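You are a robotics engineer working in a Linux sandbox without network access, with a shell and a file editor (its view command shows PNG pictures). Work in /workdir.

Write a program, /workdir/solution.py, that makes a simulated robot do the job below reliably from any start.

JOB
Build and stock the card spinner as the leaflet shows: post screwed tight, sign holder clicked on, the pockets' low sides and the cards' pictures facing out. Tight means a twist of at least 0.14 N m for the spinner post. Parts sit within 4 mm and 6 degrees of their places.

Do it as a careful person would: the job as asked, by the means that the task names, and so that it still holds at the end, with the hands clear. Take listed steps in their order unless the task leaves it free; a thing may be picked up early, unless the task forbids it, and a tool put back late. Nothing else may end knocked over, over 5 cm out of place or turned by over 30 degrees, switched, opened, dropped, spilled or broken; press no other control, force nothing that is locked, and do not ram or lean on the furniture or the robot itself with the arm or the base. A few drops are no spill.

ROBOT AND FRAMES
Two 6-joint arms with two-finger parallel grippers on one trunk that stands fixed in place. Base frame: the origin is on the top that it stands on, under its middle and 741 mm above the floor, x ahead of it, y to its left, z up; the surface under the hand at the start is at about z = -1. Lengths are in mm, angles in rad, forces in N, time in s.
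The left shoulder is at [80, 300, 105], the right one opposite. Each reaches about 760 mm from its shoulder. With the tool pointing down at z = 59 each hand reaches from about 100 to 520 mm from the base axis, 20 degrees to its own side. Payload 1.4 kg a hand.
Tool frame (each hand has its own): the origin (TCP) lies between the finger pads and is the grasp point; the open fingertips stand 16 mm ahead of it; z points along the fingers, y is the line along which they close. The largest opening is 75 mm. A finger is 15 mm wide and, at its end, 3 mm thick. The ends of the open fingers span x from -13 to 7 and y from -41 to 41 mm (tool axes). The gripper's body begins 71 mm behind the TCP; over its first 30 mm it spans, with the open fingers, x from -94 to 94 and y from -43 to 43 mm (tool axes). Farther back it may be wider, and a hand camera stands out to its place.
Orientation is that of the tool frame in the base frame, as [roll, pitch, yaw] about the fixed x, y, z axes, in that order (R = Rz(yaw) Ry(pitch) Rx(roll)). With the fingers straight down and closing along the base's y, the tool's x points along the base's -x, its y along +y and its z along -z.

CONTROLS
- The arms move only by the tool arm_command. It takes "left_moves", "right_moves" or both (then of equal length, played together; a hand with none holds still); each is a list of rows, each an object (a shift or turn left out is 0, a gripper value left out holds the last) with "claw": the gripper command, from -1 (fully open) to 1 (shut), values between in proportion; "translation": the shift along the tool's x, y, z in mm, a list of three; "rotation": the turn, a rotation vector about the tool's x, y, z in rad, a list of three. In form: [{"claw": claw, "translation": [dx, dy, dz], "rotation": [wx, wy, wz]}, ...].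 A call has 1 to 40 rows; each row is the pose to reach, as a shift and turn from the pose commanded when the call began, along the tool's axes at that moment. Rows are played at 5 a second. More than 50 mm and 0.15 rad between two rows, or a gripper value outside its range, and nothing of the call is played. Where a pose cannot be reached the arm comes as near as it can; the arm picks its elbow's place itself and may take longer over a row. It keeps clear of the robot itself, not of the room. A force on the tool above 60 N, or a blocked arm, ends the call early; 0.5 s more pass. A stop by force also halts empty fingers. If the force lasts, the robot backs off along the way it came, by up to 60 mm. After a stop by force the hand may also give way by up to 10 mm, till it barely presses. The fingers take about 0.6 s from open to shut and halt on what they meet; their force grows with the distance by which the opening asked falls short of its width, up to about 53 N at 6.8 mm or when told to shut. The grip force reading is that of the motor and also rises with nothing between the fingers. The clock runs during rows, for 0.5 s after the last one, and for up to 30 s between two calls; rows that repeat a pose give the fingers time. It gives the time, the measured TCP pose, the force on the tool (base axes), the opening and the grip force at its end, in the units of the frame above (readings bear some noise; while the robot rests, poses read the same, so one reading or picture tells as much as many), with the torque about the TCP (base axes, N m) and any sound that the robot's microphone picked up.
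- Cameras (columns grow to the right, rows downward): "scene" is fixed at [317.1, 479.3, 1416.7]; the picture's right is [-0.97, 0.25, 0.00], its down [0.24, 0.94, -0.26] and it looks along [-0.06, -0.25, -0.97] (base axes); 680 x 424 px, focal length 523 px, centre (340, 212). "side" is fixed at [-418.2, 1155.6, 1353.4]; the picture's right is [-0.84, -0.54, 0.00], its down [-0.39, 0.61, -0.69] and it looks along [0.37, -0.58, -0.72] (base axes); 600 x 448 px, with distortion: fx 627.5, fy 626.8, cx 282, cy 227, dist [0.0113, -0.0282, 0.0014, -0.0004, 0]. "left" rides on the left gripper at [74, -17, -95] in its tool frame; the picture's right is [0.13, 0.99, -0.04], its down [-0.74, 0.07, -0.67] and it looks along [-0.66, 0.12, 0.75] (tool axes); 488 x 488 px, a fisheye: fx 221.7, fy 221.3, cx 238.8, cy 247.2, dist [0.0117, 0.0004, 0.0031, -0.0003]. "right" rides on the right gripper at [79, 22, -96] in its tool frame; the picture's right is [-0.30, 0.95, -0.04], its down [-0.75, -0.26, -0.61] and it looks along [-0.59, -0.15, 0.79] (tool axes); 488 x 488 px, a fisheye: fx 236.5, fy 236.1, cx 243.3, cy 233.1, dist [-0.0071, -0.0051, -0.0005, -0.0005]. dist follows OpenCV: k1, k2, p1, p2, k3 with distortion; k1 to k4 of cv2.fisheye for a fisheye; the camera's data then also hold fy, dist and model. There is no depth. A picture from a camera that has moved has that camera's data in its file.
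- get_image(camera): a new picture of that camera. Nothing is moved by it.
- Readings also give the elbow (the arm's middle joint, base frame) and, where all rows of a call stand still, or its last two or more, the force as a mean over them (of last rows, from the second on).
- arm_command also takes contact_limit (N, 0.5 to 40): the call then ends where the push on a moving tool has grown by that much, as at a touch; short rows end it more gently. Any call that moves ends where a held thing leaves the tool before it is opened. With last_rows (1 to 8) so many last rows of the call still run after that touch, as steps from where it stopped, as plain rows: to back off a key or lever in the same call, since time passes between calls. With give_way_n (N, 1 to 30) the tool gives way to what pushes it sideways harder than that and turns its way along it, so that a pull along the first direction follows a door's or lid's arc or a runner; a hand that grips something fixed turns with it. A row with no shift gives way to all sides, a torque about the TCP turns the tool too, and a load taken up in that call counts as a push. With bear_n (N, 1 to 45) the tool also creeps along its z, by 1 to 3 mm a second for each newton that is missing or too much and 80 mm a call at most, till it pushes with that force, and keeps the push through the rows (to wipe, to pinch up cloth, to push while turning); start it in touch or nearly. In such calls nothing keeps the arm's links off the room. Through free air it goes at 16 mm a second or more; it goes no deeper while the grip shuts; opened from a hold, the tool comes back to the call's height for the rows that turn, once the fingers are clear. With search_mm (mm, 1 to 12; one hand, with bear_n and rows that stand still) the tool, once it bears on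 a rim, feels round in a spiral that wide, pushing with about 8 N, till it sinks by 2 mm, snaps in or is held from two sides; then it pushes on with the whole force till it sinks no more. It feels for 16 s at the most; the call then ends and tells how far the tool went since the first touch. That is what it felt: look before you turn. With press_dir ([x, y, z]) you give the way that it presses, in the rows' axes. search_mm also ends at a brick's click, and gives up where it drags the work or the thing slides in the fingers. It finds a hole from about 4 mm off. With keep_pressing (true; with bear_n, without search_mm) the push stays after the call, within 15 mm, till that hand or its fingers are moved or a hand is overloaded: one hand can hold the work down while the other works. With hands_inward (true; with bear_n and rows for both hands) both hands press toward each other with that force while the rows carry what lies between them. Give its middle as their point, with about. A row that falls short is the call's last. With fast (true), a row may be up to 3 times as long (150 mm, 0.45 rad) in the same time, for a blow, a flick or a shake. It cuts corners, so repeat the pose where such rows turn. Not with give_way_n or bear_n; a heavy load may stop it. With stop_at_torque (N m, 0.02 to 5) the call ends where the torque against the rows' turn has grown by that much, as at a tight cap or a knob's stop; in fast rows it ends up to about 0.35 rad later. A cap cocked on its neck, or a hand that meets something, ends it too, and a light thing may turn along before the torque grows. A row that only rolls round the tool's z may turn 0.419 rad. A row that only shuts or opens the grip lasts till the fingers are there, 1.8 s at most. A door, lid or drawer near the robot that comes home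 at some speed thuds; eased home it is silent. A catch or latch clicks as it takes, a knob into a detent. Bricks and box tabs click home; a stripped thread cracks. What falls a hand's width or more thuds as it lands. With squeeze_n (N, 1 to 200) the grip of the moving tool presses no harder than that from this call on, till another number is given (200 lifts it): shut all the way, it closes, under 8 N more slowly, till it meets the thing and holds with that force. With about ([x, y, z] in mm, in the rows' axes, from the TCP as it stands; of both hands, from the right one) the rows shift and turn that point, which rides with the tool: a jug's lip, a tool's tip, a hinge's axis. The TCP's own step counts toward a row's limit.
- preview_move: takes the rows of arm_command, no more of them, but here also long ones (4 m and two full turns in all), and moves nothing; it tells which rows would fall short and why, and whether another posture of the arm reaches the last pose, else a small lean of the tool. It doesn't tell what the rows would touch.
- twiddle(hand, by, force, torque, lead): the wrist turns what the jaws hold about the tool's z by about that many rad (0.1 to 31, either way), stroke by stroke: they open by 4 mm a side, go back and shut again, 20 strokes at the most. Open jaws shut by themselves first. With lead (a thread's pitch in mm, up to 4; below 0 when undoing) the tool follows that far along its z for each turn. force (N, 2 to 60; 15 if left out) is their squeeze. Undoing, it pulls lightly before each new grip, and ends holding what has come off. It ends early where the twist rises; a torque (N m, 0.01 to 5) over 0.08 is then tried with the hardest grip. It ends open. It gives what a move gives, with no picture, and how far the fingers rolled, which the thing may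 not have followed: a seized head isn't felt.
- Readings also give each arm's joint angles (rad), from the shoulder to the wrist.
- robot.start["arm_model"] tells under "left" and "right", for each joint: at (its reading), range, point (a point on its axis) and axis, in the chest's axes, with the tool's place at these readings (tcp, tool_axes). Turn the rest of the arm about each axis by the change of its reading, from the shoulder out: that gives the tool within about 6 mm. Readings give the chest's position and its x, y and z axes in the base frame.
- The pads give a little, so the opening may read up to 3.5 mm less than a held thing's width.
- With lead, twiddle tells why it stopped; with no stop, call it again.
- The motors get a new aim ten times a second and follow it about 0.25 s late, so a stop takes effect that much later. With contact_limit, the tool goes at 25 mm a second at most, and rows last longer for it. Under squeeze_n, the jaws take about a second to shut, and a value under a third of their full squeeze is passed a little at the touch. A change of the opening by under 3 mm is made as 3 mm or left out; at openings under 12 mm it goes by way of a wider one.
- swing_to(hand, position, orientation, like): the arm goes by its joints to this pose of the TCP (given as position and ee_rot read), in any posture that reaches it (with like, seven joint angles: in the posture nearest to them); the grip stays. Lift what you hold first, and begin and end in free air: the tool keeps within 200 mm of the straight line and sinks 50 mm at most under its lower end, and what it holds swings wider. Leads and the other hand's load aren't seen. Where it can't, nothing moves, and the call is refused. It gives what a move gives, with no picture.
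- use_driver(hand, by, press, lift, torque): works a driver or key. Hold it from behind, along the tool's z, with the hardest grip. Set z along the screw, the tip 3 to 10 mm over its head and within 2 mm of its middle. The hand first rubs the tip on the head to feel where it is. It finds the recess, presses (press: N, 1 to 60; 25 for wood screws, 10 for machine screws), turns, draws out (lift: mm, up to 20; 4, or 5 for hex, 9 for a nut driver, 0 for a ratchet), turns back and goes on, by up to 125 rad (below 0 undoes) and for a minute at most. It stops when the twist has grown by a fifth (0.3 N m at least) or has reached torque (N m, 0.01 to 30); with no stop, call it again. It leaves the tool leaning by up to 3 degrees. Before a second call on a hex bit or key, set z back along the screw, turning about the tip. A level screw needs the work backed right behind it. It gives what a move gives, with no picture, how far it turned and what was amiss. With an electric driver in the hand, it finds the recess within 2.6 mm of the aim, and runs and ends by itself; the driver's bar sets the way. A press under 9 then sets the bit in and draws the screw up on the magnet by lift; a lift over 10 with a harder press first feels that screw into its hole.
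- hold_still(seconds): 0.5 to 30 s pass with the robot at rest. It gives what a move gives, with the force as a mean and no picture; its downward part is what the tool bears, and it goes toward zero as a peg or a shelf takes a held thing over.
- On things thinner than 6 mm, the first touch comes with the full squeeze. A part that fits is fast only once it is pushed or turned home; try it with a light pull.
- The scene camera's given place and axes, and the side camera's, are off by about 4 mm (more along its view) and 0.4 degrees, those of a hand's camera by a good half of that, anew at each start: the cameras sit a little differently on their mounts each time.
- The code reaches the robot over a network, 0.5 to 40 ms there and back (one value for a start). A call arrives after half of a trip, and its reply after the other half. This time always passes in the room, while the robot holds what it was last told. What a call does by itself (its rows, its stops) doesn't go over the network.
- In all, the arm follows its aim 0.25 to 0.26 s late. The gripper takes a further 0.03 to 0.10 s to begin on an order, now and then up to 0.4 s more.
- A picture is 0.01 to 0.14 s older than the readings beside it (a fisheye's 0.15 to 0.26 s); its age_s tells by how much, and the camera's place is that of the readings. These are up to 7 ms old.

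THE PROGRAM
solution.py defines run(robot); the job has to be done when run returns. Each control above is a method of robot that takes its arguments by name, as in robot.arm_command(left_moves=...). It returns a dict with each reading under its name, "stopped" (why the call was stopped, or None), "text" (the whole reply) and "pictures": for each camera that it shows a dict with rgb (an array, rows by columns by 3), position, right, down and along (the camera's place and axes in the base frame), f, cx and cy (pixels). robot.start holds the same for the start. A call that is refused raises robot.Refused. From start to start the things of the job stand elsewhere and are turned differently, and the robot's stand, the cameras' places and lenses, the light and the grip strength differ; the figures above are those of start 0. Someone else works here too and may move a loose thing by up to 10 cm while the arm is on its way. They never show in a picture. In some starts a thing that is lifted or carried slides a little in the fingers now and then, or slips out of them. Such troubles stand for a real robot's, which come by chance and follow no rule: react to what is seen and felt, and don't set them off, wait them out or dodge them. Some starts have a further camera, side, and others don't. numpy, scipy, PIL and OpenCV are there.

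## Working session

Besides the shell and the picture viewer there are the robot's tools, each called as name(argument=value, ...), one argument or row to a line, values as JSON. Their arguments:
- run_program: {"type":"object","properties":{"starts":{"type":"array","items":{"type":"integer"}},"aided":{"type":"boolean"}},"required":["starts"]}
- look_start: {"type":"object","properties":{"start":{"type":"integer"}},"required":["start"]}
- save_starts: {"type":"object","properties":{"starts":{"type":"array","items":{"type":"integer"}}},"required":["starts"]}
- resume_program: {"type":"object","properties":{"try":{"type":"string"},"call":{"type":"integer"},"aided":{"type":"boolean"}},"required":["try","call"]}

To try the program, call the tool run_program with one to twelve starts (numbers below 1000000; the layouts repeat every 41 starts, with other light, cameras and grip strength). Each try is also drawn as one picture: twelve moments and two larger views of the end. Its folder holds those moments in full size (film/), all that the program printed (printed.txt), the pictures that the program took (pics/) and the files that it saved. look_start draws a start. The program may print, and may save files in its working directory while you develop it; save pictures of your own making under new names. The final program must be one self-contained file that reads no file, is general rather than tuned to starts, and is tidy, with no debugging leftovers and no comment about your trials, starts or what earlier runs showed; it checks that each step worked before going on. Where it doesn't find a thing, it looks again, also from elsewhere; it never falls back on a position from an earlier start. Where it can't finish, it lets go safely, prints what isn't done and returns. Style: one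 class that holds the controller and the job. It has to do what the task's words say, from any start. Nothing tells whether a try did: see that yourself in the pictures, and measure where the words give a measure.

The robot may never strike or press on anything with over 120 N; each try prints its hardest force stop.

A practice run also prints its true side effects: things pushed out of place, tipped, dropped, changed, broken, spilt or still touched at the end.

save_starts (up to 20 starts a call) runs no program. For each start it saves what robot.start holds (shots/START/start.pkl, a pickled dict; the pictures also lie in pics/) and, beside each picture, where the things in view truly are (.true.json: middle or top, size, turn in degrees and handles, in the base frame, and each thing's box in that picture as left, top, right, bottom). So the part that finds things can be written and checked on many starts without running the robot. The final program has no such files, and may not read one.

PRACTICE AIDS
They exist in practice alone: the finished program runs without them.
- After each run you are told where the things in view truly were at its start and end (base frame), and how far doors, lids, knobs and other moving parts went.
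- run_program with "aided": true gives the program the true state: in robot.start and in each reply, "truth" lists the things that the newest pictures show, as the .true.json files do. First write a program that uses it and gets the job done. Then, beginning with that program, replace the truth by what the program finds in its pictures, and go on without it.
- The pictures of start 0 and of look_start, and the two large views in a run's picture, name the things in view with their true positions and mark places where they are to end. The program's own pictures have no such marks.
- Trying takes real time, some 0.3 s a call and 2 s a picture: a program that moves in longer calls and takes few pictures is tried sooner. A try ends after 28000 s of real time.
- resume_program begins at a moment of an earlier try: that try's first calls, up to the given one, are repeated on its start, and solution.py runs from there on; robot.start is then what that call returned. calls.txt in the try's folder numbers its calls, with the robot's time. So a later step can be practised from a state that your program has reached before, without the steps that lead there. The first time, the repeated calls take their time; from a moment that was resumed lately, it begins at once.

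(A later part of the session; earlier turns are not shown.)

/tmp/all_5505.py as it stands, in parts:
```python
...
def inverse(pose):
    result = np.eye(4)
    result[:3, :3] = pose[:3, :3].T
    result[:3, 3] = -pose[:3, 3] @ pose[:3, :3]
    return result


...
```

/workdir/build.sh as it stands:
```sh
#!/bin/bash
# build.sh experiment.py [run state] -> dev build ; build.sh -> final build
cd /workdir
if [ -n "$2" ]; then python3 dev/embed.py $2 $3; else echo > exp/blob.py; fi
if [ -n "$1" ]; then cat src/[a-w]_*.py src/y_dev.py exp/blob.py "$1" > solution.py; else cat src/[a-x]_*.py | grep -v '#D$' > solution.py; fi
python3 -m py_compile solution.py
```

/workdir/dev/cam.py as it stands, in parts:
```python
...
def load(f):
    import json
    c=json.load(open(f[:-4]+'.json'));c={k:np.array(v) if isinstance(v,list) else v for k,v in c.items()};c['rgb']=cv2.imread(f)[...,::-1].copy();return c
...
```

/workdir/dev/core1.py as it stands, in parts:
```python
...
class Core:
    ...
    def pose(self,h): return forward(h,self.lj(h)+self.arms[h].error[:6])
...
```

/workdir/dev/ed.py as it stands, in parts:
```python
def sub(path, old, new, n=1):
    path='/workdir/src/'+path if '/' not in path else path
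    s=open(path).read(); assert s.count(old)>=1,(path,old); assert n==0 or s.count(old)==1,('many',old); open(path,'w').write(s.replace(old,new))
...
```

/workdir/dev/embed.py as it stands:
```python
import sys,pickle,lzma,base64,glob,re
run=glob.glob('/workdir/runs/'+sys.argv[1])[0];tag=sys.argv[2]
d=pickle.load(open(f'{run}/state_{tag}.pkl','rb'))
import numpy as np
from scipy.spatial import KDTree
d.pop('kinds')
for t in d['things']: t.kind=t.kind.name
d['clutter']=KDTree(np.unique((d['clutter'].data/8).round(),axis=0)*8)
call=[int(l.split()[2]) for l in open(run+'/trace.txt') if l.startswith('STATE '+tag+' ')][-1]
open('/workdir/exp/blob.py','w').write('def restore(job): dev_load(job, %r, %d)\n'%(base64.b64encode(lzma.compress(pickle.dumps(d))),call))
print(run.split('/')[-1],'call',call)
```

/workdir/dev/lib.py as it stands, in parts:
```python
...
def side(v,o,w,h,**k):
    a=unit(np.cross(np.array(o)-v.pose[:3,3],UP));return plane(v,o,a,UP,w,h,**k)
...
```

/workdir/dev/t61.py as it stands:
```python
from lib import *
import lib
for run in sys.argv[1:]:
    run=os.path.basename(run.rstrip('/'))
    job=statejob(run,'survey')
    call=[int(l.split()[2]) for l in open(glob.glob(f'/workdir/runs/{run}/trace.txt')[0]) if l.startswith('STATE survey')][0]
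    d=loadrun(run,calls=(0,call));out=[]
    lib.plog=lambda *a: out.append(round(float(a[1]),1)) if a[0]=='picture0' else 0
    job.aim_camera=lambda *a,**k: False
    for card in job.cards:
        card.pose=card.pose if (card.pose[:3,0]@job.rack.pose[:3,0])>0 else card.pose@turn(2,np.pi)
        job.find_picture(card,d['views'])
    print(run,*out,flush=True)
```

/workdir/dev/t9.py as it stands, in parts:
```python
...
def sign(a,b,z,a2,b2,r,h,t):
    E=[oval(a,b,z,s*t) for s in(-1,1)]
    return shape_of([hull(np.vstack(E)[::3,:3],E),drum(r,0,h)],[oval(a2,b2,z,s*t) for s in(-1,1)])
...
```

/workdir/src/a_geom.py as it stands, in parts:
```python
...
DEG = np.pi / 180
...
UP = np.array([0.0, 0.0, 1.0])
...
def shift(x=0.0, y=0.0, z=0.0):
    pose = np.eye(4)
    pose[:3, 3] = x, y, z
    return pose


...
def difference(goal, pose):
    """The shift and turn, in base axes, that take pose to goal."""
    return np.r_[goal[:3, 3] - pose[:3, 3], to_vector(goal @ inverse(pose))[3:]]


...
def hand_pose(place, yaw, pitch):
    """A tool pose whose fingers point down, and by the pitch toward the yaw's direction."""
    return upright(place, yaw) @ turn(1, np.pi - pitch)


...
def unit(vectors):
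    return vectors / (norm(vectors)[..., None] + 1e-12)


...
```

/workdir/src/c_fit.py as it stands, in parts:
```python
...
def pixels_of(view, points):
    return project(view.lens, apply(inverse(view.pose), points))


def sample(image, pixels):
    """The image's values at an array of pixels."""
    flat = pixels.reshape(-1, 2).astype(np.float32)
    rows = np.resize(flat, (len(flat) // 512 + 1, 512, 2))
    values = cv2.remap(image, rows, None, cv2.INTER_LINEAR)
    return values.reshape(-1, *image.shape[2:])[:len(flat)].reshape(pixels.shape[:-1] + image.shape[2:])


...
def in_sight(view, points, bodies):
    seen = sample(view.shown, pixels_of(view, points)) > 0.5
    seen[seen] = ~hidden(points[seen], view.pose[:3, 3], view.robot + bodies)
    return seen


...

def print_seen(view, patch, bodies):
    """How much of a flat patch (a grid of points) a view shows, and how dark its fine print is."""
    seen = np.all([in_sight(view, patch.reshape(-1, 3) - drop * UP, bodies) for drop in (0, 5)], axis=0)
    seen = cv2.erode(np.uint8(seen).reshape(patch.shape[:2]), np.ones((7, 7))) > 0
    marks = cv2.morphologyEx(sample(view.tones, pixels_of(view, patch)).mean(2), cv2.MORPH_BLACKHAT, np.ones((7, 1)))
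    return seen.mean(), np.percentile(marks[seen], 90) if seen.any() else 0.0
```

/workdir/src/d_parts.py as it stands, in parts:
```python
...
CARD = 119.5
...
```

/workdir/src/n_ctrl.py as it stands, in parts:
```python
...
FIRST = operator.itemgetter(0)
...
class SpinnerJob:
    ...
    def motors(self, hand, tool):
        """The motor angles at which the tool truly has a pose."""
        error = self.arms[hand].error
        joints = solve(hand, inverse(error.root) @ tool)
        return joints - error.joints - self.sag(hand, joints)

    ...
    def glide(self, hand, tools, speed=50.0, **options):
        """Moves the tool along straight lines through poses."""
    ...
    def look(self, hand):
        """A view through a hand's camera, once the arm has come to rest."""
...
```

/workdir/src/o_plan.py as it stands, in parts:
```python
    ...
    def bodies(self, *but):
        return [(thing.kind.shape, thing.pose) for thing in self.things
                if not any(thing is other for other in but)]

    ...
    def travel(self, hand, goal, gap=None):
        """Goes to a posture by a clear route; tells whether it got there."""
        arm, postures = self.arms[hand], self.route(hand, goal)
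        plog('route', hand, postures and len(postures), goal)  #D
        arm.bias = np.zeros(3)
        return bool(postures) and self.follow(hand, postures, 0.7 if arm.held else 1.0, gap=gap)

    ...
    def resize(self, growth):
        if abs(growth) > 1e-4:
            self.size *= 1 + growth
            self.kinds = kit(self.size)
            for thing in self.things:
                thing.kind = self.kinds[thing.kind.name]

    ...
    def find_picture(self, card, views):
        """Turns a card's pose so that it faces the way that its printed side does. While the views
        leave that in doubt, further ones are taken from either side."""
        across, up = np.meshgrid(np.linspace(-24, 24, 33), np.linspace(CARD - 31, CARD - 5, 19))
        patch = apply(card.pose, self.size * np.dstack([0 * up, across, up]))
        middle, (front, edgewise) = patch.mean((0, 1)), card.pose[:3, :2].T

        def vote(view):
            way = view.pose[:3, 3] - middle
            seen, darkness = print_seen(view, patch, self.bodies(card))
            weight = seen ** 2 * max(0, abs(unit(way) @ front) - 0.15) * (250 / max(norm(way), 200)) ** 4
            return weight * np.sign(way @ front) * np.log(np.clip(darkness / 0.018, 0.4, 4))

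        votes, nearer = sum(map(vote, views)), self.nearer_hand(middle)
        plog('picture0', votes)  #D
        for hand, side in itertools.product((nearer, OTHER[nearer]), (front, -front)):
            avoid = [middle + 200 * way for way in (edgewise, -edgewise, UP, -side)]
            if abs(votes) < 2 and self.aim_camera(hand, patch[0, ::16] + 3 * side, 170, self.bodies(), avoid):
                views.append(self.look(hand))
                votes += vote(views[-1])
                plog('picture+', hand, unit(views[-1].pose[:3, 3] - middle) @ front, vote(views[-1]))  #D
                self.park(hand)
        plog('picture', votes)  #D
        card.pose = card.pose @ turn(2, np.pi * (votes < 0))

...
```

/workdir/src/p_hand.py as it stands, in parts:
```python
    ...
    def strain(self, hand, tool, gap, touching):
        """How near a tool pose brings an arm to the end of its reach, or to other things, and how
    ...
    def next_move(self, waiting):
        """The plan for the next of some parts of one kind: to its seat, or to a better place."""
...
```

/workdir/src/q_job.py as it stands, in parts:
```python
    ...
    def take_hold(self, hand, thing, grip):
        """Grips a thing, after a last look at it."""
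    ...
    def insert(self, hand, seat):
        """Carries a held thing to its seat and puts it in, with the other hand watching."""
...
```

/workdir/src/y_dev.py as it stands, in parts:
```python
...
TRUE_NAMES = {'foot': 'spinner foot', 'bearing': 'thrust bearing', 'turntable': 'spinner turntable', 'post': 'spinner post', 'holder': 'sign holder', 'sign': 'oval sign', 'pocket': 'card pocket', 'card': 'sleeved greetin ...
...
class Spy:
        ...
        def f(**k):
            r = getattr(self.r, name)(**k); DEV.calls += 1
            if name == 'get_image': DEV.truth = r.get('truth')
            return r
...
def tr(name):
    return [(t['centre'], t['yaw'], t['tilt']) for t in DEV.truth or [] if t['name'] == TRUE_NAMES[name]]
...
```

```bash
cd /workdir/dev && cat > t84.py <<'E'
from lib import *
R=pickle.load(open('/tmp/pa.pkl','rb'))+pickle.load(open('/tmp/pb.pkl','rb'))
for r in R: r['w']=r['seen']**2*max(0,abs(r['facing'])-0.15)*(250/max(r['dist'],200))**4
rng=np.random.default_rng(0)
F=[r for r in R if r['facing']<0 and r['w']>0.3 and r['seen']>0.99];B=[r for r in R if r['facing']>0 and r['w']>0.15 and r['seen']>0.99]
def im(t):
    t=t.mean(2);return cv2.resize(np.uint8(np.clip(128+(t-np.median(t))*700,0,255)),None,fx=3,fy=3,interpolation=0)
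m=np.mean([r['tones'] for r in F],0)
print((100*(m.mean(2)-m.mean(2)[:,:3].mean(1,keepdims=True)))[:,::2].round().astype(int))
rows=[[im(m)]+[im(F[i]['tones']) for i in rng.choice(len(F),9)]]+[[im(F[i]['tones']) for i in rng.choice(len(F),10)] for _ in range(2)]
rows+=[[im(r['tones']) for r in sorted(F,key=lambda r:r['dark'])[:10]]]
rows+=[[im(r['tones']) for r in sorted(B,key=lambda r:-r['dark'])[i*10:i*10+10]] for i in range(2)]
cv2.imwrite('v.png',np.vstack([np.hstack([np.pad(x,2) for x in r]) for r in rows]))
E
rm -f v.png; python3 t84.py
```

```text
[[  0   0  -2  -4  -6  -8 -11  -7  -5  -6  -7  -8  -8  -8  -6  -4  -3]
 [  0  -1  -4 -10 -14 -16 -19 -10  -8 -11 -15 -14 -16 -14  -8  -4  -3]
 [  0  -1  -5 -18 -23 -23 -23 -14 -10 -19 -22 -22 -26 -19  -8  -3  -3]
 [  0   0  -4 -17 -25 -18 -19 -16  -8 -20 -18 -23 -27 -18  -7  -3  -3]
 [  0   0  -2 -11 -18 -10 -14 -15  -6 -14 -12 -17 -19 -15  -6  -3  -3]
 [  1  -1  -3  -8 -12  -8 -12 -11  -6 -11 -12 -12 -13 -13  -7  -4  -2]
 [  1  -1  -6 -13 -16 -15 -13 -10 -10 -14 -16 -15 -17 -16 -11  -4  -2]
 [  1  -1  -9 -21 -24 -23 -17  -9 -15 -18 -18 -20 -22 -22 -14  -4  -2]
 [  1  -1  -7 -20 -22 -19 -19  -6 -13 -16 -12 -17 -17 -24 -11  -3  -2]
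 [  0   0  -3 -13 -13 -13 -16  -3  -7 -10  -6 -10  -9 -21  -6  -3  -3]
 [  0   0  -1  -6  -5  -7  -9  -3  -4  -5  -3  -5  -4 -11  -4  -3  -3]
 [  0   0  -1  -2  -2  -3  -4  -2  -3  -3  -3  -3  -3  -4  -3  -3  -3]
 [  0   0  -1  -1  -1  -2  -2  -2  -2  -3  -2  -2  -2  -3  -3  -3  -3]
 [  0   0  -1  -1  -1  -2  -2  -2  -2  -2  -2  -2  -2  -2  -2  -3  -2]
 [  0   0  -1  -1  -1  -1  -2  -2  -2  -2  -2  -2  -2  -2  -2  -2  -2]
 [  0   0  -1  -1  -1  -1  -2  -2  -2  -2  -2  -2  -2  -2  -2  -2  -2]
 [  0   0  -1  -1  -1  -1  -1  -2  -2  -2  -2  -2  -2  -2  -2  -2  -2]
 [  0   0  -1  -1  -1  -1  -1  -2  -2  -2  -2  -2  -2  -2  -2  -2  -2]
 [  0   0  -1  -1  -1  -1  -1  -2  -2  -2  -2  -2  -2  -2  -2  -2  -2]]
```

View /workdir/dev/v.png

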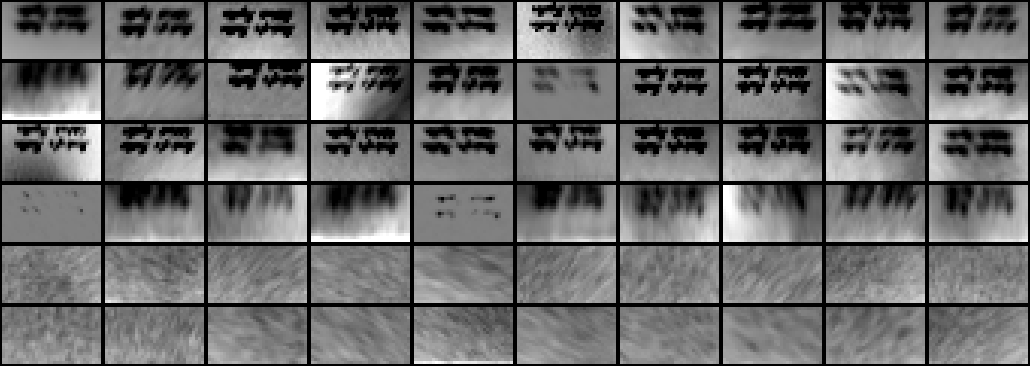

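```bash
cd /workdir/dev && cat > t85.py <<'E'
from lib import *
R=pickle.load(open('/tmp/pa.pkl','rb'))+pickle.load(open('/tmp/pb.pkl','rb'))
across, up = np.meshgrid(np.linspace(-24, 24, 33), np.linspace(-31, -5, 19))
text=(abs(across)<17)&(up<-17)
for r in R:
    m=r['mask']
    r['s']=m[text].mean()
    A=np.dstack([text,1+0*up,across,up,across*up])[m]
    r['c']=-np.linalg.lstsq(A,r['tones'].mean(2)[m],rcond=None)[0][0]
    r['glare']=np.mean(r['tones'][m]>np.log(248+30))
    r['w']=r['s']**2*max(0,abs(r['facing'])-0.15)*(250/max(r['dist'],200))**4
for lo,hi in ((0.15,9),(0.02,0.15)):
  F=[r for r in R if r['facing']<0 and hi>r['w']>lo];B=[r for r in R if r['facing']>0 and hi>r['w']>lo]
  print(len(F),len(B))
  print('front',np.percentile([r['c'] for r in F],[0,1,3,10,25,50,90]).round(3)*1000)
  print('back',np.percentile([r['c'] for r in B],[0,1,10,50,75,90,97,99,100]).round(3)*1000)
  for r in sorted(F,key=lambda r:r['c'])[:6]+sorted(B,key=lambda r:-r['c'])[:4]: print(r['run'],r['k'],r['call'],'f %.2f d %.0f seen %.2f c %.3f glare %.2f'%(r['facing'],r['dist'],r['s'],r['c'],r['glare']))
def tot(f):
    S={}
    for r in R: S[r['run'],r['k']]=S.get((r['run'],r['k']),0)+r['w']*np.sign(r['facing'])*f(r)
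    v=np.sort(list(S.values()))[::-1]; print(len(v),v[:14].round(1),np.median(v),np.mean(v>-1),np.mean(v>-2),sorted(S,key=S.get)[-3:])
tot(lambda r: np.clip(r['c']/0.04-1,r['glare']-1,1.5))
E
python3 t85.py
```

```text
1348 423
front [-19.  26.  40.  68.  93. 115. 152.]
back [-22. -13.  -3.   5.   8.  12.  17.  24.  28.]
031_start204 3 103 f -0.27 d 130 seen 1.00 c -0.019 glare 0.00
053_start365 0 66 f -0.44 d 251 seen 1.00 c 0.000 glare 1.00
052_start357 1 113 f -0.23 d 169 seen 1.00 c 0.002 glare 0.00
049_start326 4 39 f -0.39 d 230 seen 1.00 c 0.003 glare 0.00
050_start338 1 109 f -0.23 d 162 seen 1.00 c 0.004 glare 0.00
053_start365 0 103 f -0.54 d 149 seen 1.00 c 0.005 glare 0.98
053_start362 0 60 f 0.53 d 191 seen 0.83 c 0.028 glare 0.00
049_start273 0 90 f 0.62 d 296 seen 0.96 c 0.025 glare 0.00
053_start362 1 60 f 0.33 d 174 seen 1.00 c 0.025 glare 0.00
041_start206 0 45 f 0.25 d 130 seen 1.00 c 0.024 glare 0.00
1091 235
front [-257.    0.   13.   34.   55.   81.  123.]
back [-65. -35. -14.   0.   6.  11.  17.  30.  45.]
050_start338 0 48 f -0.33 d 330 seen 0.78 c -0.257 glare 0.00
031_start191 2 109 f -0.17 d 248 seen 1.00 c -0.053 glare 0.00
043_start245 4 103 f -0.21 d 128 seen 0.77 c -0.034 glare 0.00
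049_start326 3 39 f -0.18 d 219 seen 1.00 c -0.033 glare 0.00
052_start353 1 48 f -0.34 d 315 seen 0.96 c -0.031 glare 0.00
041_start245 3 91 f -0.82 d 248 seen 0.30 c -0.005 glare 0.00
053_start350 0 84 f 0.57 d 366 seen 0.87 c 0.045 glare 0.00
041_start238 0 57 f 0.20 d 304 seen 1.00 c 0.042 glare 0.00
053_start362 0 90 f 0.58 d 347 seen 1.00 c 0.031 glare 0.00
031_start198 0 90 f 0.72 d 354 seen 0.48 c 0.030 glare 0.00
300 [-0.3 -1.  -1.  -1.  -1.1 -1.1 -1.1 -1.2 -1.2 -1.3 -1.3 -1.3 -1.3 -1.3] -4.156258066383034 0.0033333333333333335 0.09333333333333334 [('031_start192', 4), ('041_start235', 0), ('049_start317', 0)]
```

```bash
cd /workdir && python3 - <<'E'
import sys,re; sys.path.insert(0,'/workdir/dev')
from ed import *
s=open('src/c_fit.py').read()
i=s.index('def print_seen')
s=s[:i]+'''def print_seen(view, patch, text, bodies):
    """How much a view shows of the place for a text in a flat patch (a grid of points), and how much
    speaks for the text being there (over 0) or against it. Glare hides it, and so tells nothing."""
    seen = np.all([in_sight(view, patch.reshape(-1, 3) - drop * UP, bodies) for drop in (0, 5)], axis=0)
    seen, (rows, columns) = seen.reshape(text.shape), np.indices(text.shape)
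    if not seen[text].any():
        return 0.0, 0.0
    tones = sample(view.tones, pixels_of(view, patch))[seen]
    shading = np.dstack([text, np.ones(text.shape), rows, columns, rows * columns])[seen]
    darkness = -np.linalg.lstsq(shading, tones.mean(1), rcond=None)[0][0]
    return seen[text].mean(), np.clip(darkness / 0.04 - 1, np.mean(tones > np.log(248 + 30)) - 1, 1.5)
'''
open('src/c_fit.py','w').write(s)
sub('o_plan.py','''            seen, darkness = print_seen(view, patch, self.bodies(card))
''','''            seen, printed = print_seen(view, patch, (abs(across) < 17) & (up < CARD - 17), self.bodies(card))
''')
sub('o_plan.py','''np.sign(way @ front) * np.log(np.clip(darkness / 0.018, 0.4, 4))''','''np.sign(way @ front) * printed''')
sub('o_plan.py','''        """Turns a card's pose so that it faces the way that its printed side does. While the views
        leave that in doubt, further ones are taken from either side."""''','''        """Turns a card's pose so that it faces the way that its picture does, which has a greeting over it.
        While the views leave that in doubt, further ones are taken from either side."""''')
sub('o_plan.py','''if abs(votes) < 2 and''','''if abs(votes) < 1.5 and''')
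E
cd dev; python3 t61.py ../runs/053_start365 ../runs/049_start317 ../runs/053_start336; cat ../exp/e13.py; cat ../src/y_dev.py | cut -c1-220
```

```text
053_start365 -1.1 -2.1 -1.6 -2.2 -2.5
049_start317 -0.3 -4.5 -7.6 -4.8 -3.6
053_start336 -1.4 -5.4 -9.3 -7.8 -4.4
def experiment(job):
    restore(job); job.build()


import pickle, sys, traceback
np.set_printoptions(precision=2, suppress=True, linewidth=200)
DEV = SimpleNamespace(log=[], views=[], calls=0, truth={}, extra=[], n=0, miss=[])
def plog(*a):
    with open('trace.txt', 'a') as f: print(*[round(float(x), 2) if isinstance(x, (float, np.floating)) else x for x in a], file=f)
def dev_call(self, h, n):
    d = self.reply; a = self.arms[h]; f = sys._getframe(1); names = []
    while f and len(names) < 3:
        if f.f_code.co_name not in ('play',): names.append(f.f_code.co_name)
        f = f.f_back
    ex = [l for l in d['text'].split('\n') if not l.startswith(('left_', 'right_', 'time_s', 'chest', 'left joints', 'right joints'))]
    tag = '<'.join(names[:2])
    if tag != 'glide<settle' or ex: plog(' ', DEV.calls, h[0], tag, n, self.tool(h)[:3, 3].round(1), 'lag', (a.read[:3, 3] - forward(h, a.aim)[:3, 3]).round(1), 'F', np.round(d[h + '_force']).astype(int), 'Tz', d[h + '_t
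    DEV.log.append((tag, h, a.aim.copy(), a.joints.copy(), {k: v for k, v in d.items() if k not in ('pictures', 'truth')}))
def dev_view(self, v):
    self.situate(v); v.call = DEV.calls; v.truth = DEV.truth; DEV.views.append(SimpleNamespace(**{k: getattr(v, k) for k in ('hand', 'lens', 'mount', 'joints', 'stance', 'pose', 'call', 'truth')}))
TRUE_NAMES = {'foot': 'spinner foot', 'bearing': 'thrust bearing', 'turntable': 'spinner turntable', 'post': 'spinner post', 'holder': 'sign holder', 'sign': 'oval sign', 'pocket': 'card pocket', 'card': 'sleeved greetin
def dev_err(kind, pose, truth=None):
    c = apply(pose, kind.shape.middle); T = [t for t in (truth or DEV.truth or []) if t['name'] == TRUE_NAMES.get(kind.name)]
    if not T: return ''
    t = min(T, key=lambda t: norm(c - t['centre']))
    y = {'pocket': 360, 'card': 360, 'sign': 180, 'turntable': 72}.get(kind.name)
    return 'err %s' % (c - t['centre']).round(1) + (' yaw %.0f' % wrap(heading(pose) / DEG + 90 - t['yaw'], y) if y else '') + ' tilt %.1f/%s' % (lean(pose) / DEG, t['tilt'])
def dev_fit(self, thing, views, spread, found, pivot):
    b = max(found, key=lambda f: f.share)
    plog('fit', len(DEV.extra), thing.kind.name, [v.call for v in views] if len(views) < 5 else len(views), 'share', np.array([f.share for f in found] if len(found) < 6 else [found[0].share, b.share]), b.count, 'd', (b.c
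    DEV.extra.append(dict(name=thing.kind.name, calls=[v.call for v in views], spread=spread, pivot=pivot, start=thing.pose, pose=b.pose, size=self.size, others=[(t.kind.name, t.pose) for t in self.things if t is not thi
def dev_world(job):
    T = [t for v in DEV.views[-14:] for t in v.truth or []]
    for t in job.things: plog('  world', t.kind.name, t.pose[:3, 3].round(1), round(heading(t.pose) / DEG), dev_err(t.kind, t.pose, T))
def dev_state(job, tag):
    plog('STATE', tag, DEV.calls)
    pickle.dump({k: v for k, v in vars(job).items() if k not in ('robot', 'reply')}, open('state_%s.pkl' % tag, 'wb'))
def dev_load(job, blob, calls):
    import base64, lzma; fresh = job.arms
    vars(job).update(pickle.loads(lzma.decompress(base64.b64decode(blob)))); DEV.calls = calls
    job.kinds = kit(job.size)
    for h, a in job.arms.items(): vars(a).update({**vars(fresh[h]), **vars(a)})
    job.note(job.robot.start)
    for t in job.things: t.kind = job.kinds[t.kind]; t.pose = to_pose(to_vector(t.pose)); t.home = getattr(t, 'home', job.root(t) is job.foot)
class Spy:
    def __init__(self, robot): self.r = robot; self.start = robot.start; self.Refused = robot.Refused
    def __getattr__(self, name):
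        def f(**k):
            r = getattr(self.r, name)(**k); DEV.calls += 1
            if name == 'get_image': DEV.truth = r.get('truth')
            return r
        return f
def dev_save(job):
    keep = ('hand', 'lens', 'mount', 'joints', 'stance', 'pose', 'call', 'truth')
    pickle.dump(dict(log=DEV.log, extra=DEV.extra, views=[{k: getattr(v, k) for k in keep} for v in DEV.views], err={h: a.error for h, a in job.arms.items()}), open('log.pkl', 'wb'))
def run(robot):
    job = SpinnerJob(Spy(robot))
    try: experiment(job)
    except Exception: plog(traceback.format_exc()); print(traceback.format_exc().splitlines()[-1]); dev_state(job, 'fail'); dev_save(job); [job.look(h) for h in HANDS]
    dev_save(job)
def tr(name):
    return [(t['centre'], t['yaw'], t['tilt']) for t in DEV.truth or [] if t['name'] == TRUE_NAMES[name]]
def peek(job, *names):
    job.robot.get_image(camera='side' if 'side' in job.robot.start.get('pictures', {}) else 'scene')
    plog('TRUE', *[(n, tr(n)) for n in names])
```

```bash
cd /workdir && cat src/p_hand.py; sed -n '1,/def seek/p' src/o_plan.py
```

```text
    # ------------------------------------------------------------------------ planning a move

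    def strain(self, hand, tool, gap, touching):
        """How near a tool pose brings an arm to the end of its reach, or to other things, and how
        much lower it takes one finger than the other."""
        joints = self.motors(hand, tool)
        room = joint_room(joints)
        clearance = self.clearance(hand, joints, gap, touching=touching) if room > 0.03 else -1
        if clearance < 0:
            return np.inf
        stretch = norm(chain(hand, joints)[0][3] - ARM_ROOT[hand])
        return (3 * max(0, 1 - clearance / 16) ** 2 + max(0, 2.5 - clearance) + max(0, 1 - room / 0.2) ** 2
                + max(0, stretch - 400) / 100 + 0.3 * joints[4] ** 2 + 30 * max(0, abs(tool[2, 1]) - 0.1))

    def way_out(self, hand, kind, pose, grip, touching=()):
        """The strain and the pose at which the open fingers are clear of a thing: above it, drawn
        back from it, or beside it."""
        tool = pose @ grip
        height = apply(pose, kind.shape.corners)[:, 2].max() - apply(tool, PAD * UP)[2] + 22
        width = 18 - apply(inverse(grip), kind.shape.corners)[:, 0].min()
        ways = [(0.0, height * UP), (0.0, tool[:3, 2] * height / tool[2, 2]),
                (1.0, -width * unit(tool[:3, 0] * [1, 1, 0]) / abs(tool[2, 2]))]
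        best = np.inf, shift(z=height) @ tool
        for detour, way in ways:
            if detour < best[0]:
                clear = shift(*way) @ tool
                best = min(best, (detour + self.strain(hand, clear, kind.opening, touching), clear), key=FIRST)
        return best

    def awkwardness(self, hand, kind, pose, grip, rise, touching):
        """The greatest strain in gripping a thing at a pose, lifting it there and leaving it."""
        worst = 0
        for height in (rise, 0):
            worst = max(worst, self.strain(hand, shift(z=height) @ pose @ grip, kind.opening, touching))
            if worst == np.inf:
                return worst
        return max(worst, self.way_out(hand, kind, pose, grip, touching)[0])

    def stack(self, thing):
        """A thing and all that sits on it."""
        return [thing] + [each for other in self.things if other.on is thing for each in self.stack(other)]

    def seats(self, kind):
        """The free seats for a kind of part on the spinner."""
        parts = self.stack(self.foot)
        taken = [part.pose[:3, 3] for part in parts if part.kind.name.endswith(kind.name)]
        return [seat_on(host, pose, kind.depth) for host in parts if host.kind.name == kind.host for pose in kind.seats
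                if all(norm((host.pose @ pose)[:3, 3] - place) > 20 for place in taken)]

    def headroom(self, seat):
        """How high over its seat a thing is clear of it."""
        return seat.depth + HOVER + 6 + self.size * (HIGH_WALL - LOW_WALL) * (seat.on.kind.name == "pocket")

    def is_shallow(self, kind, grip):
        """Whether a grip has the edge of a pocket or the sign by the fingertips alone."""
        return kind.thickness < 6 and apply(grip, PAD * UP)[2] > kind.shape.corners[:, 2].max() - 6

    def way_to_take(self, thing, hand, grip):
        """The cost of picking a thing up with a hand and grip, and its turn that the grip is for."""
        kind, (_, off_middle, height) = thing.kind, apply(grip, PAD * UP)
        strain, angle = min((self.awkwardness(hand, kind, thing.pose @ turn(2, angle), grip, kind.rise, [thing]), angle)
                            for angle in kind.alike)
        unsure = 1.5 * self.is_shallow(kind, grip) + max(0, height / self.size - 85) / 40
        return strain + 2.5 * (1 + grip[2, 2]) + (off_middle / 30) ** 2 + unsure, angle

    def way_to_place(self, thing, hand, grip, seats):
        """The cost and the seat, of some, to which a hand takes a thing most easily in a grip."""
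        swivelling = 2 if self.is_shallow(thing.kind, grip) else 10
        return min(((self.awkwardness(hand, thing.kind, seat.on.pose @ seat.pose, swivelled(grip, seat.swivel),
                                      self.headroom(seat), [thing, seat.on])
                     + (swivelling + 2 * abs(seat.swivel)) * (seat.swivel != 0), seat) for seat in seats),
                   key=FIRST, default=(np.inf, None))

    def spun_for(self, thing):
        """What is turned to bring a part within reach: the sign itself in its cup, or else the turntable."""
        return thing if thing is self.sign else self.turntable

    def plan(self, things, seats, spins=(0.0,)):
        """The least awkward way to take one of some things to one of some seats, after one of some spins."""
        spun, spinning = self.spun_for(things[0]), len(spins) > 1
        best, unspun, placings = SimpleNamespace(cost=np.inf), spun.pose, {}
        self.relocate(spun, shift(z=-1000 * spinning) @ unspun)    # as if spun out of the way
        ways = [(0 if spinning and thing is spun else self.way_to_take(thing, hand, grip)[0], thing, hand, grip)
                for thing in things for grip in thing.kind.grips for hand in HANDS]
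        for spin in sorted(spins, key=abs):
            self.relocate(spun, unspun @ turn(2, spin))
            toil, placings = (0.8 + 0.2 * abs(spin)) * (spin != 0), placings if spun is self.sign else {}
            for least, thing, hand, grip in sorted(ways, key=FIRST):
                if least + toil >= best.cost:
                    break
                if (hand, id(grip)) not in placings:
                    placings[hand, id(grip)] = self.way_to_place(thing, hand, grip, seats)
                placing, seat = placings[hand, id(grip)]
                if least + toil + placing < best.cost:
                    taking, angle = self.way_to_take(thing, hand, grip)
                    if taking + toil + placing < best.cost:
                        seat = seat_on(seat.on, seat.pose @ turn(2, -angle), seat.depth, seat.swivel)
                        best = SimpleNamespace(cost=taking + toil + placing, thing=thing, hand=hand, spin=spin,
                                               seat=seat, grip=turn(2, angle) @ grip)
        self.relocate(spun, unspun)
        return best

    def resting_places(self, thing):
        """Free seats away from the spinner, where a part can be left and gripped anew."""
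        kind = thing.kind
        if kind.name in ("pocket", "card"):
            row = CARD_ROW * (kind.name == "card")
            places = [(self.rack, (x, row, RACK), TAB, (0, np.pi)) for x in RACK_PLACES]
        else:
            yaws = np.arange(0, 180, 30) * DEG if kind.name == "sign" else np.arange(0, 360, 90) * DEG
            places = [(self.board, place, 0, yaws) for place in rim(60, 0, 4)[:, :3]]
            places += [(self.rack, (x, 42, RACK), 0, yaws) for x in RACK_PLACES[::2]]
        seats = [seat_on(on, upright(self.size * np.array(place), yaw), self.size * depth)
                 for on, place, depth, yaws in places for yaw in yaws]
        return [seat for seat in seats
                if all(distance_to(shape, apply(inverse(pose) @ seat.on.pose @ seat.pose, kind.shape.corners)).min() > 12
                       for shape, pose in self.bodies(thing, seat.on))]

    def plan_relay(self, thing, seats, spins):
        """The least awkward way to set a thing down so that it can be taken on to one of some seats."""
        options, pose = [(np.inf, None)], thing.pose
        for place in self.resting_places(thing):
            first = self.plan([thing], [place])
            if first.cost < min(options, key=FIRST)[0]:
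                thing.pose = place.on.pose @ place.pose
                options.append((first.cost + self.plan([thing], seats, spins).cost, first))
                thing.pose = pose
        return min(options, key=FIRST)

    def plan_room(self, thing):
        """A way to set the holder or the sign aside, if the stocked spinner would keep the hands from it."""
        pose, places = thing.pose, []
        below = self.holder.kind.seats[0] if thing is self.sign else np.eye(4)
        seats = [seat_on(self.post, below @ each, thing.kind.depth) for each in thing.kind.seats]
        self.add("stock", self.turntable.pose)
        cost = min(self.way_to_take(thing, hand, grip)[0] for grip in thing.kind.grips for hand in HANDS)
        if cost > (6 if thing is self.sign else 2.6):
            for place in self.resting_places(thing):
                thing.pose = place.on.pose @ place.pose
                places += [place] if self.plan([thing], seats).cost < 3 else []
        thing.pose = pose
        self.things.pop()
        return self.plan([thing], places)

    def plan_spin(self, spun, angle):
        """The hand, the part and the grip that turn a thing farthest toward an angle, and the steps of that turn."""
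        unspun, steps = spun.pose, []
        options = [(0.0, hand, part, turn(2, alike) @ grip) for part in self.stack(spun) if len(self.stack(part)) == 1
                   for grip in part.kind.grips if abs(apply(grip, PAD * UP)[1]) < 1
                   for alike in part.kind.alike for hand in HANDS]
        for step in np.linspace(0, angle, int(abs(angle) / 0.11) + 2):
            self.relocate(spun, unspun @ turn(2, step))
            going = [(max(cost, self.awkwardness(hand, part.kind, part.pose, grip, 0, [part]) + 1 + grip[2, 2]),
                      hand, part, grip) for cost, hand, part, grip in options]
            going = [option for option in going if option[0] < (4.5 if spun is self.sign else 3)]
            if not going:
                break
            options, steps = going, steps + [step]
        self.relocate(spun, unspun)
        return *min(options, key=lambda option: option[0] + (option[2].kind.name != "pocket"))[1:], steps

    def seats_for(self, thing):
        """The free seats for a part; the sign may be turned in the fingers on the way."""
        seats = self.seats(thing.kind)
        return seats + [seat_on(seat.on, seat.pose, seat.depth, angle * DEG)
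                        for seat in seats[::2] for angle in (-48, -32, -16, 16, 32, 48) if thing is self.sign]

    def plan_regrip(self, thing):
        """The way to take hold of a part in its seat again, by a grip as upright as may be if it is to be
        pushed; failing others, by the last one."""
        seat, ways = thing.move.seat, [(99.0, thing.move.hand, thing.move.grip)]
        for hand, grip in itertools.product(HANDS, thing.kind.grips):
            cost, angle = self.way_to_take(thing, hand, grip)
            ways.append((cost + 6 * norm(grip[:2, 2]) * (thing is not self.post), hand, turn(2, angle) @ grip))
        cost, hand, grip = min(ways, key=FIRST)
        return SimpleNamespace(cost=cost, thing=thing, hand=hand, spin=0.0, seat=seat, grip=grip)

    def plan_held(self, hand, seats):
        """The way for a thing that is already in a hand: to one of some seats, or else to a resting place."""
        thing, grip = self.arms[hand].held, inverse(self.arms[hand].in_hand)
        cost, seat = self.way_to_place(thing, hand, grip, seats)
        if cost == np.inf:
            cost, seat = self.way_to_place(thing, hand, grip, self.resting_places(thing))
        return SimpleNamespace(cost=cost, thing=thing, hand=hand, spin=0.0, seat=seat, grip=grip)

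    def next_move(self, waiting):
        """The plan for the next of some parts of one kind: to its seat, or to a better place."""
        kind, bare = waiting[0].kind, len(self.stack(self.turntable)) == 1
        seats, spins = self.seats_for(waiting[0]), [0.0]
        for hand, arm in self.arms.items():
            if arm.held:
                return self.plan_held(hand, seats if arm.held.kind is kind else [])
        if self.root(waiting[0]) is self.foot:
            return self.plan_regrip(waiting[0])
        for thing in (self.holder, self.sign) if bare and kind.name == "pocket" else ():
            if (move := self.plan_room(thing)).cost < np.inf:
                return move
        waiting = [thing for thing in waiting if not thing.on] or waiting    # what is astray comes first
        if kind.name == "sign":
            spins += self.plan_spin(self.sign, 1.6)[3][3::2] + self.plan_spin(self.sign, -1.6)[3][3::2]
        elif waiting[0].on and not bare:
            spins = np.arange(-168, 181, 12) * DEG
        move = self.plan(waiting, seats, spins)
        if move.cost > (15 if kind.name == "sign" else 5):    # the sign barely stands by itself
            cost, relay = min((self.plan_relay(thing, self.seats(kind), spins) for thing in waiting), key=FIRST)
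            move = relay if cost + 1 < move.cost else move
        return move

    # ------------------------------------------------------------------------ keeping clear

    def bodies(self, *but):
        return [(thing.kind.shape, thing.pose) for thing in self.things
                if not any(thing is other for other in but)]

    def balls(self, hand, joints, gap):
        """The middles and radii of balls that fill an arm, and of points on what it holds."""
        arm = self.arms[hand]
        bent = joints + self.sag(hand, joints)
        middles, radii = arm_balls(hand, bent + arm.error.joints, gap, arm.mount)
        load = np.zeros((0, 3))
        if arm.held:
            load = apply(true_pose(hand, bent, arm.error) @ arm.in_hand, arm.held.kind.shape.edges[::3, :3])
        return np.vstack([apply(arm.error.root, middles), load]), np.r_[radii, np.zeros(len(load))]

    def space_of(self, hand):
        """The balls that fill a resting arm."""
        arm = self.arms[hand]
        if arm.space[0] is not arm.aim:
            middles, radii = self.balls(hand, arm.aim, OPEN)
            arm.space = arm.aim, middles[(radii > 6) | (radii == 0)], radii[(radii > 6) | (radii == 0)]
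        return arm.space[1:]

    def clearance(self, hand, joints, gap=None, touching=()):
        """The least distance from an arm and its load to all else. The fingers and the load may
        meet the things that they are touching."""
        arm = self.arms[hand]
        middles, radii = self.balls(hand, joints, arm.gap if gap is None else gap)
        bulky = np.arange(len(radii)) < np.count_nonzero(radii) - 2 * len(FINGER_BALLS)
        local = apply(inverse(self.zone.pose), middles[2:])[:, :2]
        others, their_radii = self.space_of(OTHER[hand])
        own = self_clearance(hand, middles, radii)
        if own < 45:    # the robot guards itself too, by its motors' angles
            own = min(own, self_clearance(hand, *arm_balls(hand, joints, OPEN, arm.mount)))
        gaps = [(middles[:, 2] - radii - self.floor - np.where(bulky, 25, -25 if touching else 8))[2:],
                np.minimum(local - self.zone.low, self.zone.high - local).min(1) - radii[2:],
                self.clutter.query(middles, distance_upper_bound=100)[0] - radii - 14,
                (cdist(middles, others) - their_radii).min(1) - radii - 30, own,
                (middles[LINK_BALLS - 2] - ARM_ROOT[hand]) @ turn(2, joints[0])[:3, 0] - 35]    # wrist to first axis
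        middles, radii, bulky = middles[1:], radii[1:], bulky[1:]    # the shoulder stays where it is
        for each in self.things:
            shape, local = each.kind.shape, apply(inverse(each.pose), middles)
            near = norm(local - shape.middle) < shape.reach + radii + 30
            if any(each is touched for touched in touching):
                near &= bulky
            if each is not arm.held and near.any():
                gaps.append(distance_to(shape, local[near]) - radii[near])
        self.why = int(np.argmin([each.min() for each in gaps]))  #D
        return min(each.min() for each in gaps)

    def route(self, hand, goal):
        """Postures by which an arm gets to a goal, clear of everything."""
        start = self.arms[hand].aim
        ends = [(forward(hand, joints)[:3, 3], self.clearance(hand, joints)) for joints in (start, goal)]

        def clear(a, b, margin):
            count = int(abs(a - b).max() / 0.025) + 2
            for joints in self.rng.permutation(np.linspace(a, b, count)):
                place = forward(hand, joints)[:3, 3]
                need = min([margin] + [min(room, 6) - 2 + norm(place - end) / 10 for end, room in ends])
                if self.clearance(hand, joints) < need:
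                    return False
            return True

        def escapes(joints):
            pose = forward(hand, joints)
            ways = [shift(z=up) @ pose @ shift(z=-back) for up, back in ((40, 0), (0, 50), (60, 40), (120, 0))]
            ways = [np.minimum(solve(hand, way), JOINT_HIGH) for way in ways]
            ways += [joints - [0, lift, bend, 0, 0, 0] for lift, bend in ((0.15, 0.1), (0.3, 0), (0.3, 0.25))]
            ways += [np.r_[joints[0], PARKED[1:4], joints[4:]], np.r_[joints[0], PARKED[1:]]]
            ways += list(joints + self.rng.normal(size=(8, 6)) * 0.2 - [0, 0.2, 0, 0, 0, 0])
            return [way for way in ways if joint_room(way) >= 0]

        for margin in (25, 15, 7):
            if clear(start, goal, margin):
                return [goal]
            outs, ins = ([end] + [way for way in escapes(end) if clear(end, way, margin)]
                         for end in (start, goal))
            pairs = sorted(itertools.product(outs, ins),
                           key=lambda pair: norm(np.diff([start, *pair, goal], axis=0)).sum())
            for out, back in pairs:
                if clear(out, back, margin):
                    return [way for way in (out, back) if way is not start and way is not goal] + [goal]
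        # Failing that, these ways branch out at random till two of them meet.
        trees = [[ways[:1]] + [[ways[0], way] for way in ways[1:]] for ways in (outs, ins)]
        for side in [0, 1] * 250:
            path = trees[side][self.rng.integers(len(trees[side]))]
            way = path[-1] + self.rng.normal(size=6) * self.rng.choice([0.04, 0.15]) - [0, 0.05, 0, 0, 0, 0]
            if joint_room(way) >= 0 and clear(path[-1], way, 7):
                trees[side].append(path + [way])
                other = min(trees[1 - side], key=lambda each: norm(each[-1] - way))
                if clear(way, other[-1], 7):
                    return (path + [way] + other[::-1])[::1 - 2 * side][1:]
        return None

    def travel(self, hand, goal, gap=None):
        """Goes to a posture by a clear route; tells whether it got there."""
        arm, postures = self.arms[hand], self.route(hand, goal)
        plog('route', hand, postures and len(postures), goal)  #D
        arm.bias = np.zeros(3)
        return bool(postures) and self.follow(hand, postures, 0.7 if arm.held else 1.0, gap=gap)

    def berth(self, hand):
        """An arm's raised posture, swung as far aside as there is room."""
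        postures = [(PARKED + [swing, 0, 0, 0, 0, 0]) * MIRROR[hand] for swing in (0.9, 0.6, 0.3)]
        return next((joints for joints in postures if self.clearance(hand, joints, OPEN) > 28), PARKED)

    def park(self, hand):
        """Takes an arm up and out of the way."""
        berth = self.berth(hand)
        if norm(self.arms[hand].aim - berth) > 0.05:
            self.travel(hand, berth)

    # ------------------------------------------------------------------------ finding the parts

    def viewpoints(self, hand, points, distance, bodies, avoid=(), height=0.8):
        """Postures from which a hand's camera sees points, the best first: near the distance and
        the height (an angle), and from other directions than the eyes to avoid."""
        target, mount, options = np.mean(points, 0), self.arms[hand].mount, []
        lows, highs = (0.8, -np.pi, 0.2, -0.6, -0.2, -0.9), (2.4, np.pi, 1.45, 0.6, 0.25, 0.9)
        for far, yaw, rise, pan, tilt, roll in self.rng.uniform(lows, highs, (2500, 6)):
            look = hand_pose(target, yaw, np.pi / 2 - rise) @ shift(z=-far * distance)
            tool = look @ turn(2, roll) @ turn(0, 0.6 * pan) @ turn(1, 0.22 + tilt) @ shift(*-mount[:3, 3])
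            joints = self.motors(hand, tool)
            if joint_room(joints) > 0.02:
                apart = min([1.1] + [norm(unit(eye - target) + look[:3, 2]) for eye in avoid])
                options.append((abs(np.log(far)) + 0.5 * abs(rise - height) - apart, joints, look[:3, 3]))
        other = self.arms[OTHER[hand]]
        bodies = bodies + arm_bodies(OTHER[hand], other.aim + other.error.joints, other.gap, other.error.root)
        clear = ((cost + 2 * hidden(points, eye, bodies).mean(), joints)
                 for cost, joints, eye in sorted(options, key=FIRST) if self.clearance(hand, joints, OPEN) > 30)
        return [joints for _, joints in sorted(itertools.islice(clear, 80), key=FIRST)]

    def aim_camera(self, hand, points, distance, bodies=(), avoid=(), height=0.8):
        """Moves a hand's camera to see points; tells whether it could."""
        postures = self.viewpoints(hand, points, distance, list(bodies), avoid, height)
        return any(self.travel(hand, joints, OPEN) for joints in postures[:3])

    def views_around(self, hand, place, count, distance=230):
        views = []
        for _ in range(count):
            if self.aim_camera(hand, place[None], distance, avoid=[view.pose[:3, 3] for view in views]):
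                views.append(self.look(hand))
        return views

    def nearer_hand(self, place):
        return min(HANDS, key=lambda hand: norm(place - ARM_ROOT[hand]))

    def seek(self, kind, views, bodies, centre, extent, growth=0.0, least=0.17):
```

```bash
cd /workdir && cat > exp/e20.py <<'E'
TRUE_NAMES['board'] = 'turntable board'
def experiment(job):
    restore(job); self = job
    c = self.turntable.pose[:3, 3]
    place = c + unit((self.holder.pose[:3, 3] - c) * [1, 1, 0]) * (100.4 * self.size + 22)
    place[2] = self.board.pose[2, 3]
    tools = [hand_pose(place, yaw * DEG, pitch * DEG) @ shift(z=-16) for yaw in range(0, 360, 15) for pitch in (0, 15, 30, 45)]
    cost, tool = min(((self.strain('right', shift(z=15) @ t, 0, [self.turntable]) + 1 + t[2, 2], t) for t in tools), key=FIRST)
    print('pin', cost, place, tool[:3, :3].round(2))
    print(self.travel('right', self.motors('right', shift(z=30) @ tool), 0))
    self.glide('right', [shift(z=3) @ tool])
    move = self.next_move([self.turntable])
    print(move.hand, move.cost, move.grip[2, 2])
    self.take_hold(move.hand, self.turntable, move.grip)
    self.glide('right', [tool], press=25)
    print('F', self.reply['right_force'], self.tool('right')[:3, 3], tool[:3, 3])
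    arm = self.arms['left']; arm.load = self.turntable.kind.weight
    start = self.turntable.pose @ inverse(arm.in_hand)
    for z, f in ((5, 3), (10, 3), (15, 3), (25, 3), (25, 6), (25, 9), (25, 12), (25, 15)):
        self.glide('left', [shift(z=z) @ start], 30, press=-f)
        self.robot.get_image(camera='left')
        print(z, f, (difference(self.tool('left'), start) * [1, 1, 1, 57, 57, 57]).round(), np.round(self.reply['left_force']), tr('turntable'), tr('board'))
    self.look('right')
E
./build.sh exp/e20.py 053_start363 bearing1
```

```text
053_start363 call 174
```

resume_program(
  try="053_start363",
  call=174,
  aided=true,
)

```text
start 363: the program ran to its end; ended at 333 s after 18 calls; force stops 0; side effects: sp table is still touched; picture: runs/054_start363/film.png
truly, at the start (base frame, mm): thrust bearing middle [219.0, 42.0, 12.0], turned 157.0 degrees; spinner turntable middle [297.0, 250.0, 25.0], turned -126.0 degrees; oval sign middle [369.0, 104.0, 37.0], turned -69.0 degrees; card pocket middle [308.0, -298.0, 40.0], turned 103.0 degrees; sleeved greeting middle [329.0, -403.0, 71.0], turned -77.0 degrees; card pocket middle [351.0, -288.0, 40.0], turned 103.0 degrees; sleeved greeting middle [372.0, -393.0, 71.0], turned -77.0 degrees; card pocket middle [394.0, -278.0, 40.0], turned 103.0 degrees; sleeved greeting middle [415.0, -383.0, 71.0], turned -77.0 degrees; card pocket middle [437.0, -267.0, 40.0], turned 103.0 degrees; sleeved greeting middle [461.0, -372.0, 71.0], turned -77.0 degrees; card pocket middle [480.0, -257.0, 40.0], turned 103.0 degrees; sleeved greeting middle [501.0, -363.0, 71.0], turned -77.0 degrees; spinner post middle [319.0, 78.0, 63.0], turned -40.0 degrees; sign holder middle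 [269.0, 60.0, 21.0], turned -4.0 degrees; turntable board middle [258.0, 162.0, 10.0], turned -70.0 degrees
truly, at the end (base frame, mm): thrust bearing middle [411.0, -49.0, 23.0], turned 132.0 degrees; spinner turntable middle [248.0, 168.0, 26.0], turned -118.0 degrees; oval sign middle [339.0, 33.0, 38.0], turned -61.0 degrees; card pocket middle [308.0, -298.0, 40.0], turned 103.0 degrees; sleeved greeting middle [329.0, -403.0, 71.0], turned -77.0 degrees; card pocket middle [351.0, -288.0, 40.0], turned 103.0 degrees; sleeved greeting middle [372.0, -393.0, 71.0], turned -77.0 degrees; card pocket middle [394.0, -278.0, 40.0], turned 103.0 degrees; sleeved greeting middle [415.0, -383.0, 71.0], turned -77.0 degrees; card pocket middle [437.0, -267.0, 40.0], turned 103.0 degrees; sleeved greeting middle [461.0, -372.0, 71.0], turned -77.0 degrees; card pocket middle [480.0, -257.0, 40.0], turned 103.0 degrees; sleeved greeting middle [501.0, -363.0, 71.0], turned -77.0 degrees; spinner post middle [292.0, -1.0, 63.0], turned -30.0 degrees; sign holder middle [246.0, -25.0, 21.0], turned 5.0 degrees; turntable board middle [221.0, 75.0, 10.0], turned -62.0 degrees
pin 0.48885239272412806 [275.35 134.78   4.1 ] [[-0.61 -0.71  0.35]
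 [-0.61  0.71  0.35]
 [-0.5   0.   -0.87]]
True
right 1.6539746193736706 -0.7660444431189779
F [-2.3, 6.9, 18.8] [263.11 173.29  25.68] [269.7  129.13  17.96]
AttributeError: 'types.SimpleNamespace' object has no attribute 'in_hand'
```

```bash
cd /workdir && sed -i "s/    move = self.next_move(\[self.turntable\])/    globals()['HANDS'] = ('left',); move = self.plan([self.turntable], self.seats(self.turntable.kind)); globals()['HANDS'] = ('left', 'right')/" exp/e20.py && ./build.sh exp/e20.py 053_start363 bearing1
```

```text
053_start363 call 174
```

resume_program(
  try="053_start363",
  call=174,
  aided=true,
)

```text
start 363: the program ran to its end; ended at 311 s after 6 calls; force stops 0; side effects: none; picture: runs/055_start363/film.png
truly, at the start (base frame, mm): thrust bearing middle [219.0, 42.0, 12.0], turned 157.0 degrees; spinner turntable middle [297.0, 250.0, 25.0], turned -126.0 degrees; oval sign middle [369.0, 104.0, 37.0], turned -69.0 degrees; card pocket middle [308.0, -298.0, 40.0], turned 103.0 degrees; sleeved greeting middle [329.0, -403.0, 71.0], turned -77.0 degrees; card pocket middle [351.0, -288.0, 40.0], turned 103.0 degrees; sleeved greeting middle [372.0, -393.0, 71.0], turned -77.0 degrees; card pocket middle [394.0, -278.0, 40.0], turned 103.0 degrees; sleeved greeting middle [415.0, -383.0, 71.0], turned -77.0 degrees; card pocket middle [437.0, -267.0, 40.0], turned 103.0 degrees; sleeved greeting middle [461.0, -372.0, 71.0], turned -77.0 degrees; card pocket middle [480.0, -257.0, 40.0], turned 103.0 degrees; sleeved greeting middle [501.0, -363.0, 71.0], turned -77.0 degrees; spinner post middle [319.0, 78.0, 63.0], turned -40.0 degrees; sign holder middle [269.0, 60.0, 21.0], turned -4.0 degrees; turntable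 board middle [258.0, 162.0, 10.0], turned -70.0 degrees
truly, at the end (base frame, mm): thrust bearing middle [411.0, -49.0, 23.0], turned 132.0 degrees; spinner turntable middle [296.0, 251.0, 26.0], turned -125.0 degrees; oval sign middle [369.0, 105.0, 38.0], turned -69.0 degrees; card pocket middle [308.0, -298.0, 40.0], turned 103.0 degrees; sleeved greeting middle [329.0, -403.0, 71.0], turned -77.0 degrees; card pocket middle [351.0, -288.0, 40.0], turned 103.0 degrees; sleeved greeting middle [372.0, -393.0, 71.0], turned -77.0 degrees; card pocket middle [394.0, -278.0, 40.0], turned 103.0 degrees; sleeved greeting middle [415.0, -383.0, 71.0], turned -77.0 degrees; card pocket middle [437.0, -267.0, 40.0], turned 103.0 degrees; sleeved greeting middle [461.0, -372.0, 71.0], turned -77.0 degrees; card pocket middle [480.0, -257.0, 40.0], turned 103.0 degrees; sleeved greeting middle [501.0, -363.0, 71.0], turned -77.0 degrees; spinner post middle [319.0, 78.0, 63.0], turned -39.0 degrees; sign holder middle [269.0, 61.0, 21.0], turned -4.0 degrees; turntable board middle [257.0, 162.0, 10.0], turned -70.0 degrees
pin 0.48885239272412806 [275.35 134.78   4.1 ] [[-0.61 -0.71  0.35]
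 [-0.61  0.71  0.35]
 [-0.5   0.   -0.87]]
True
AttributeError: 'types.SimpleNamespace' object has no attribute 'hand'
```

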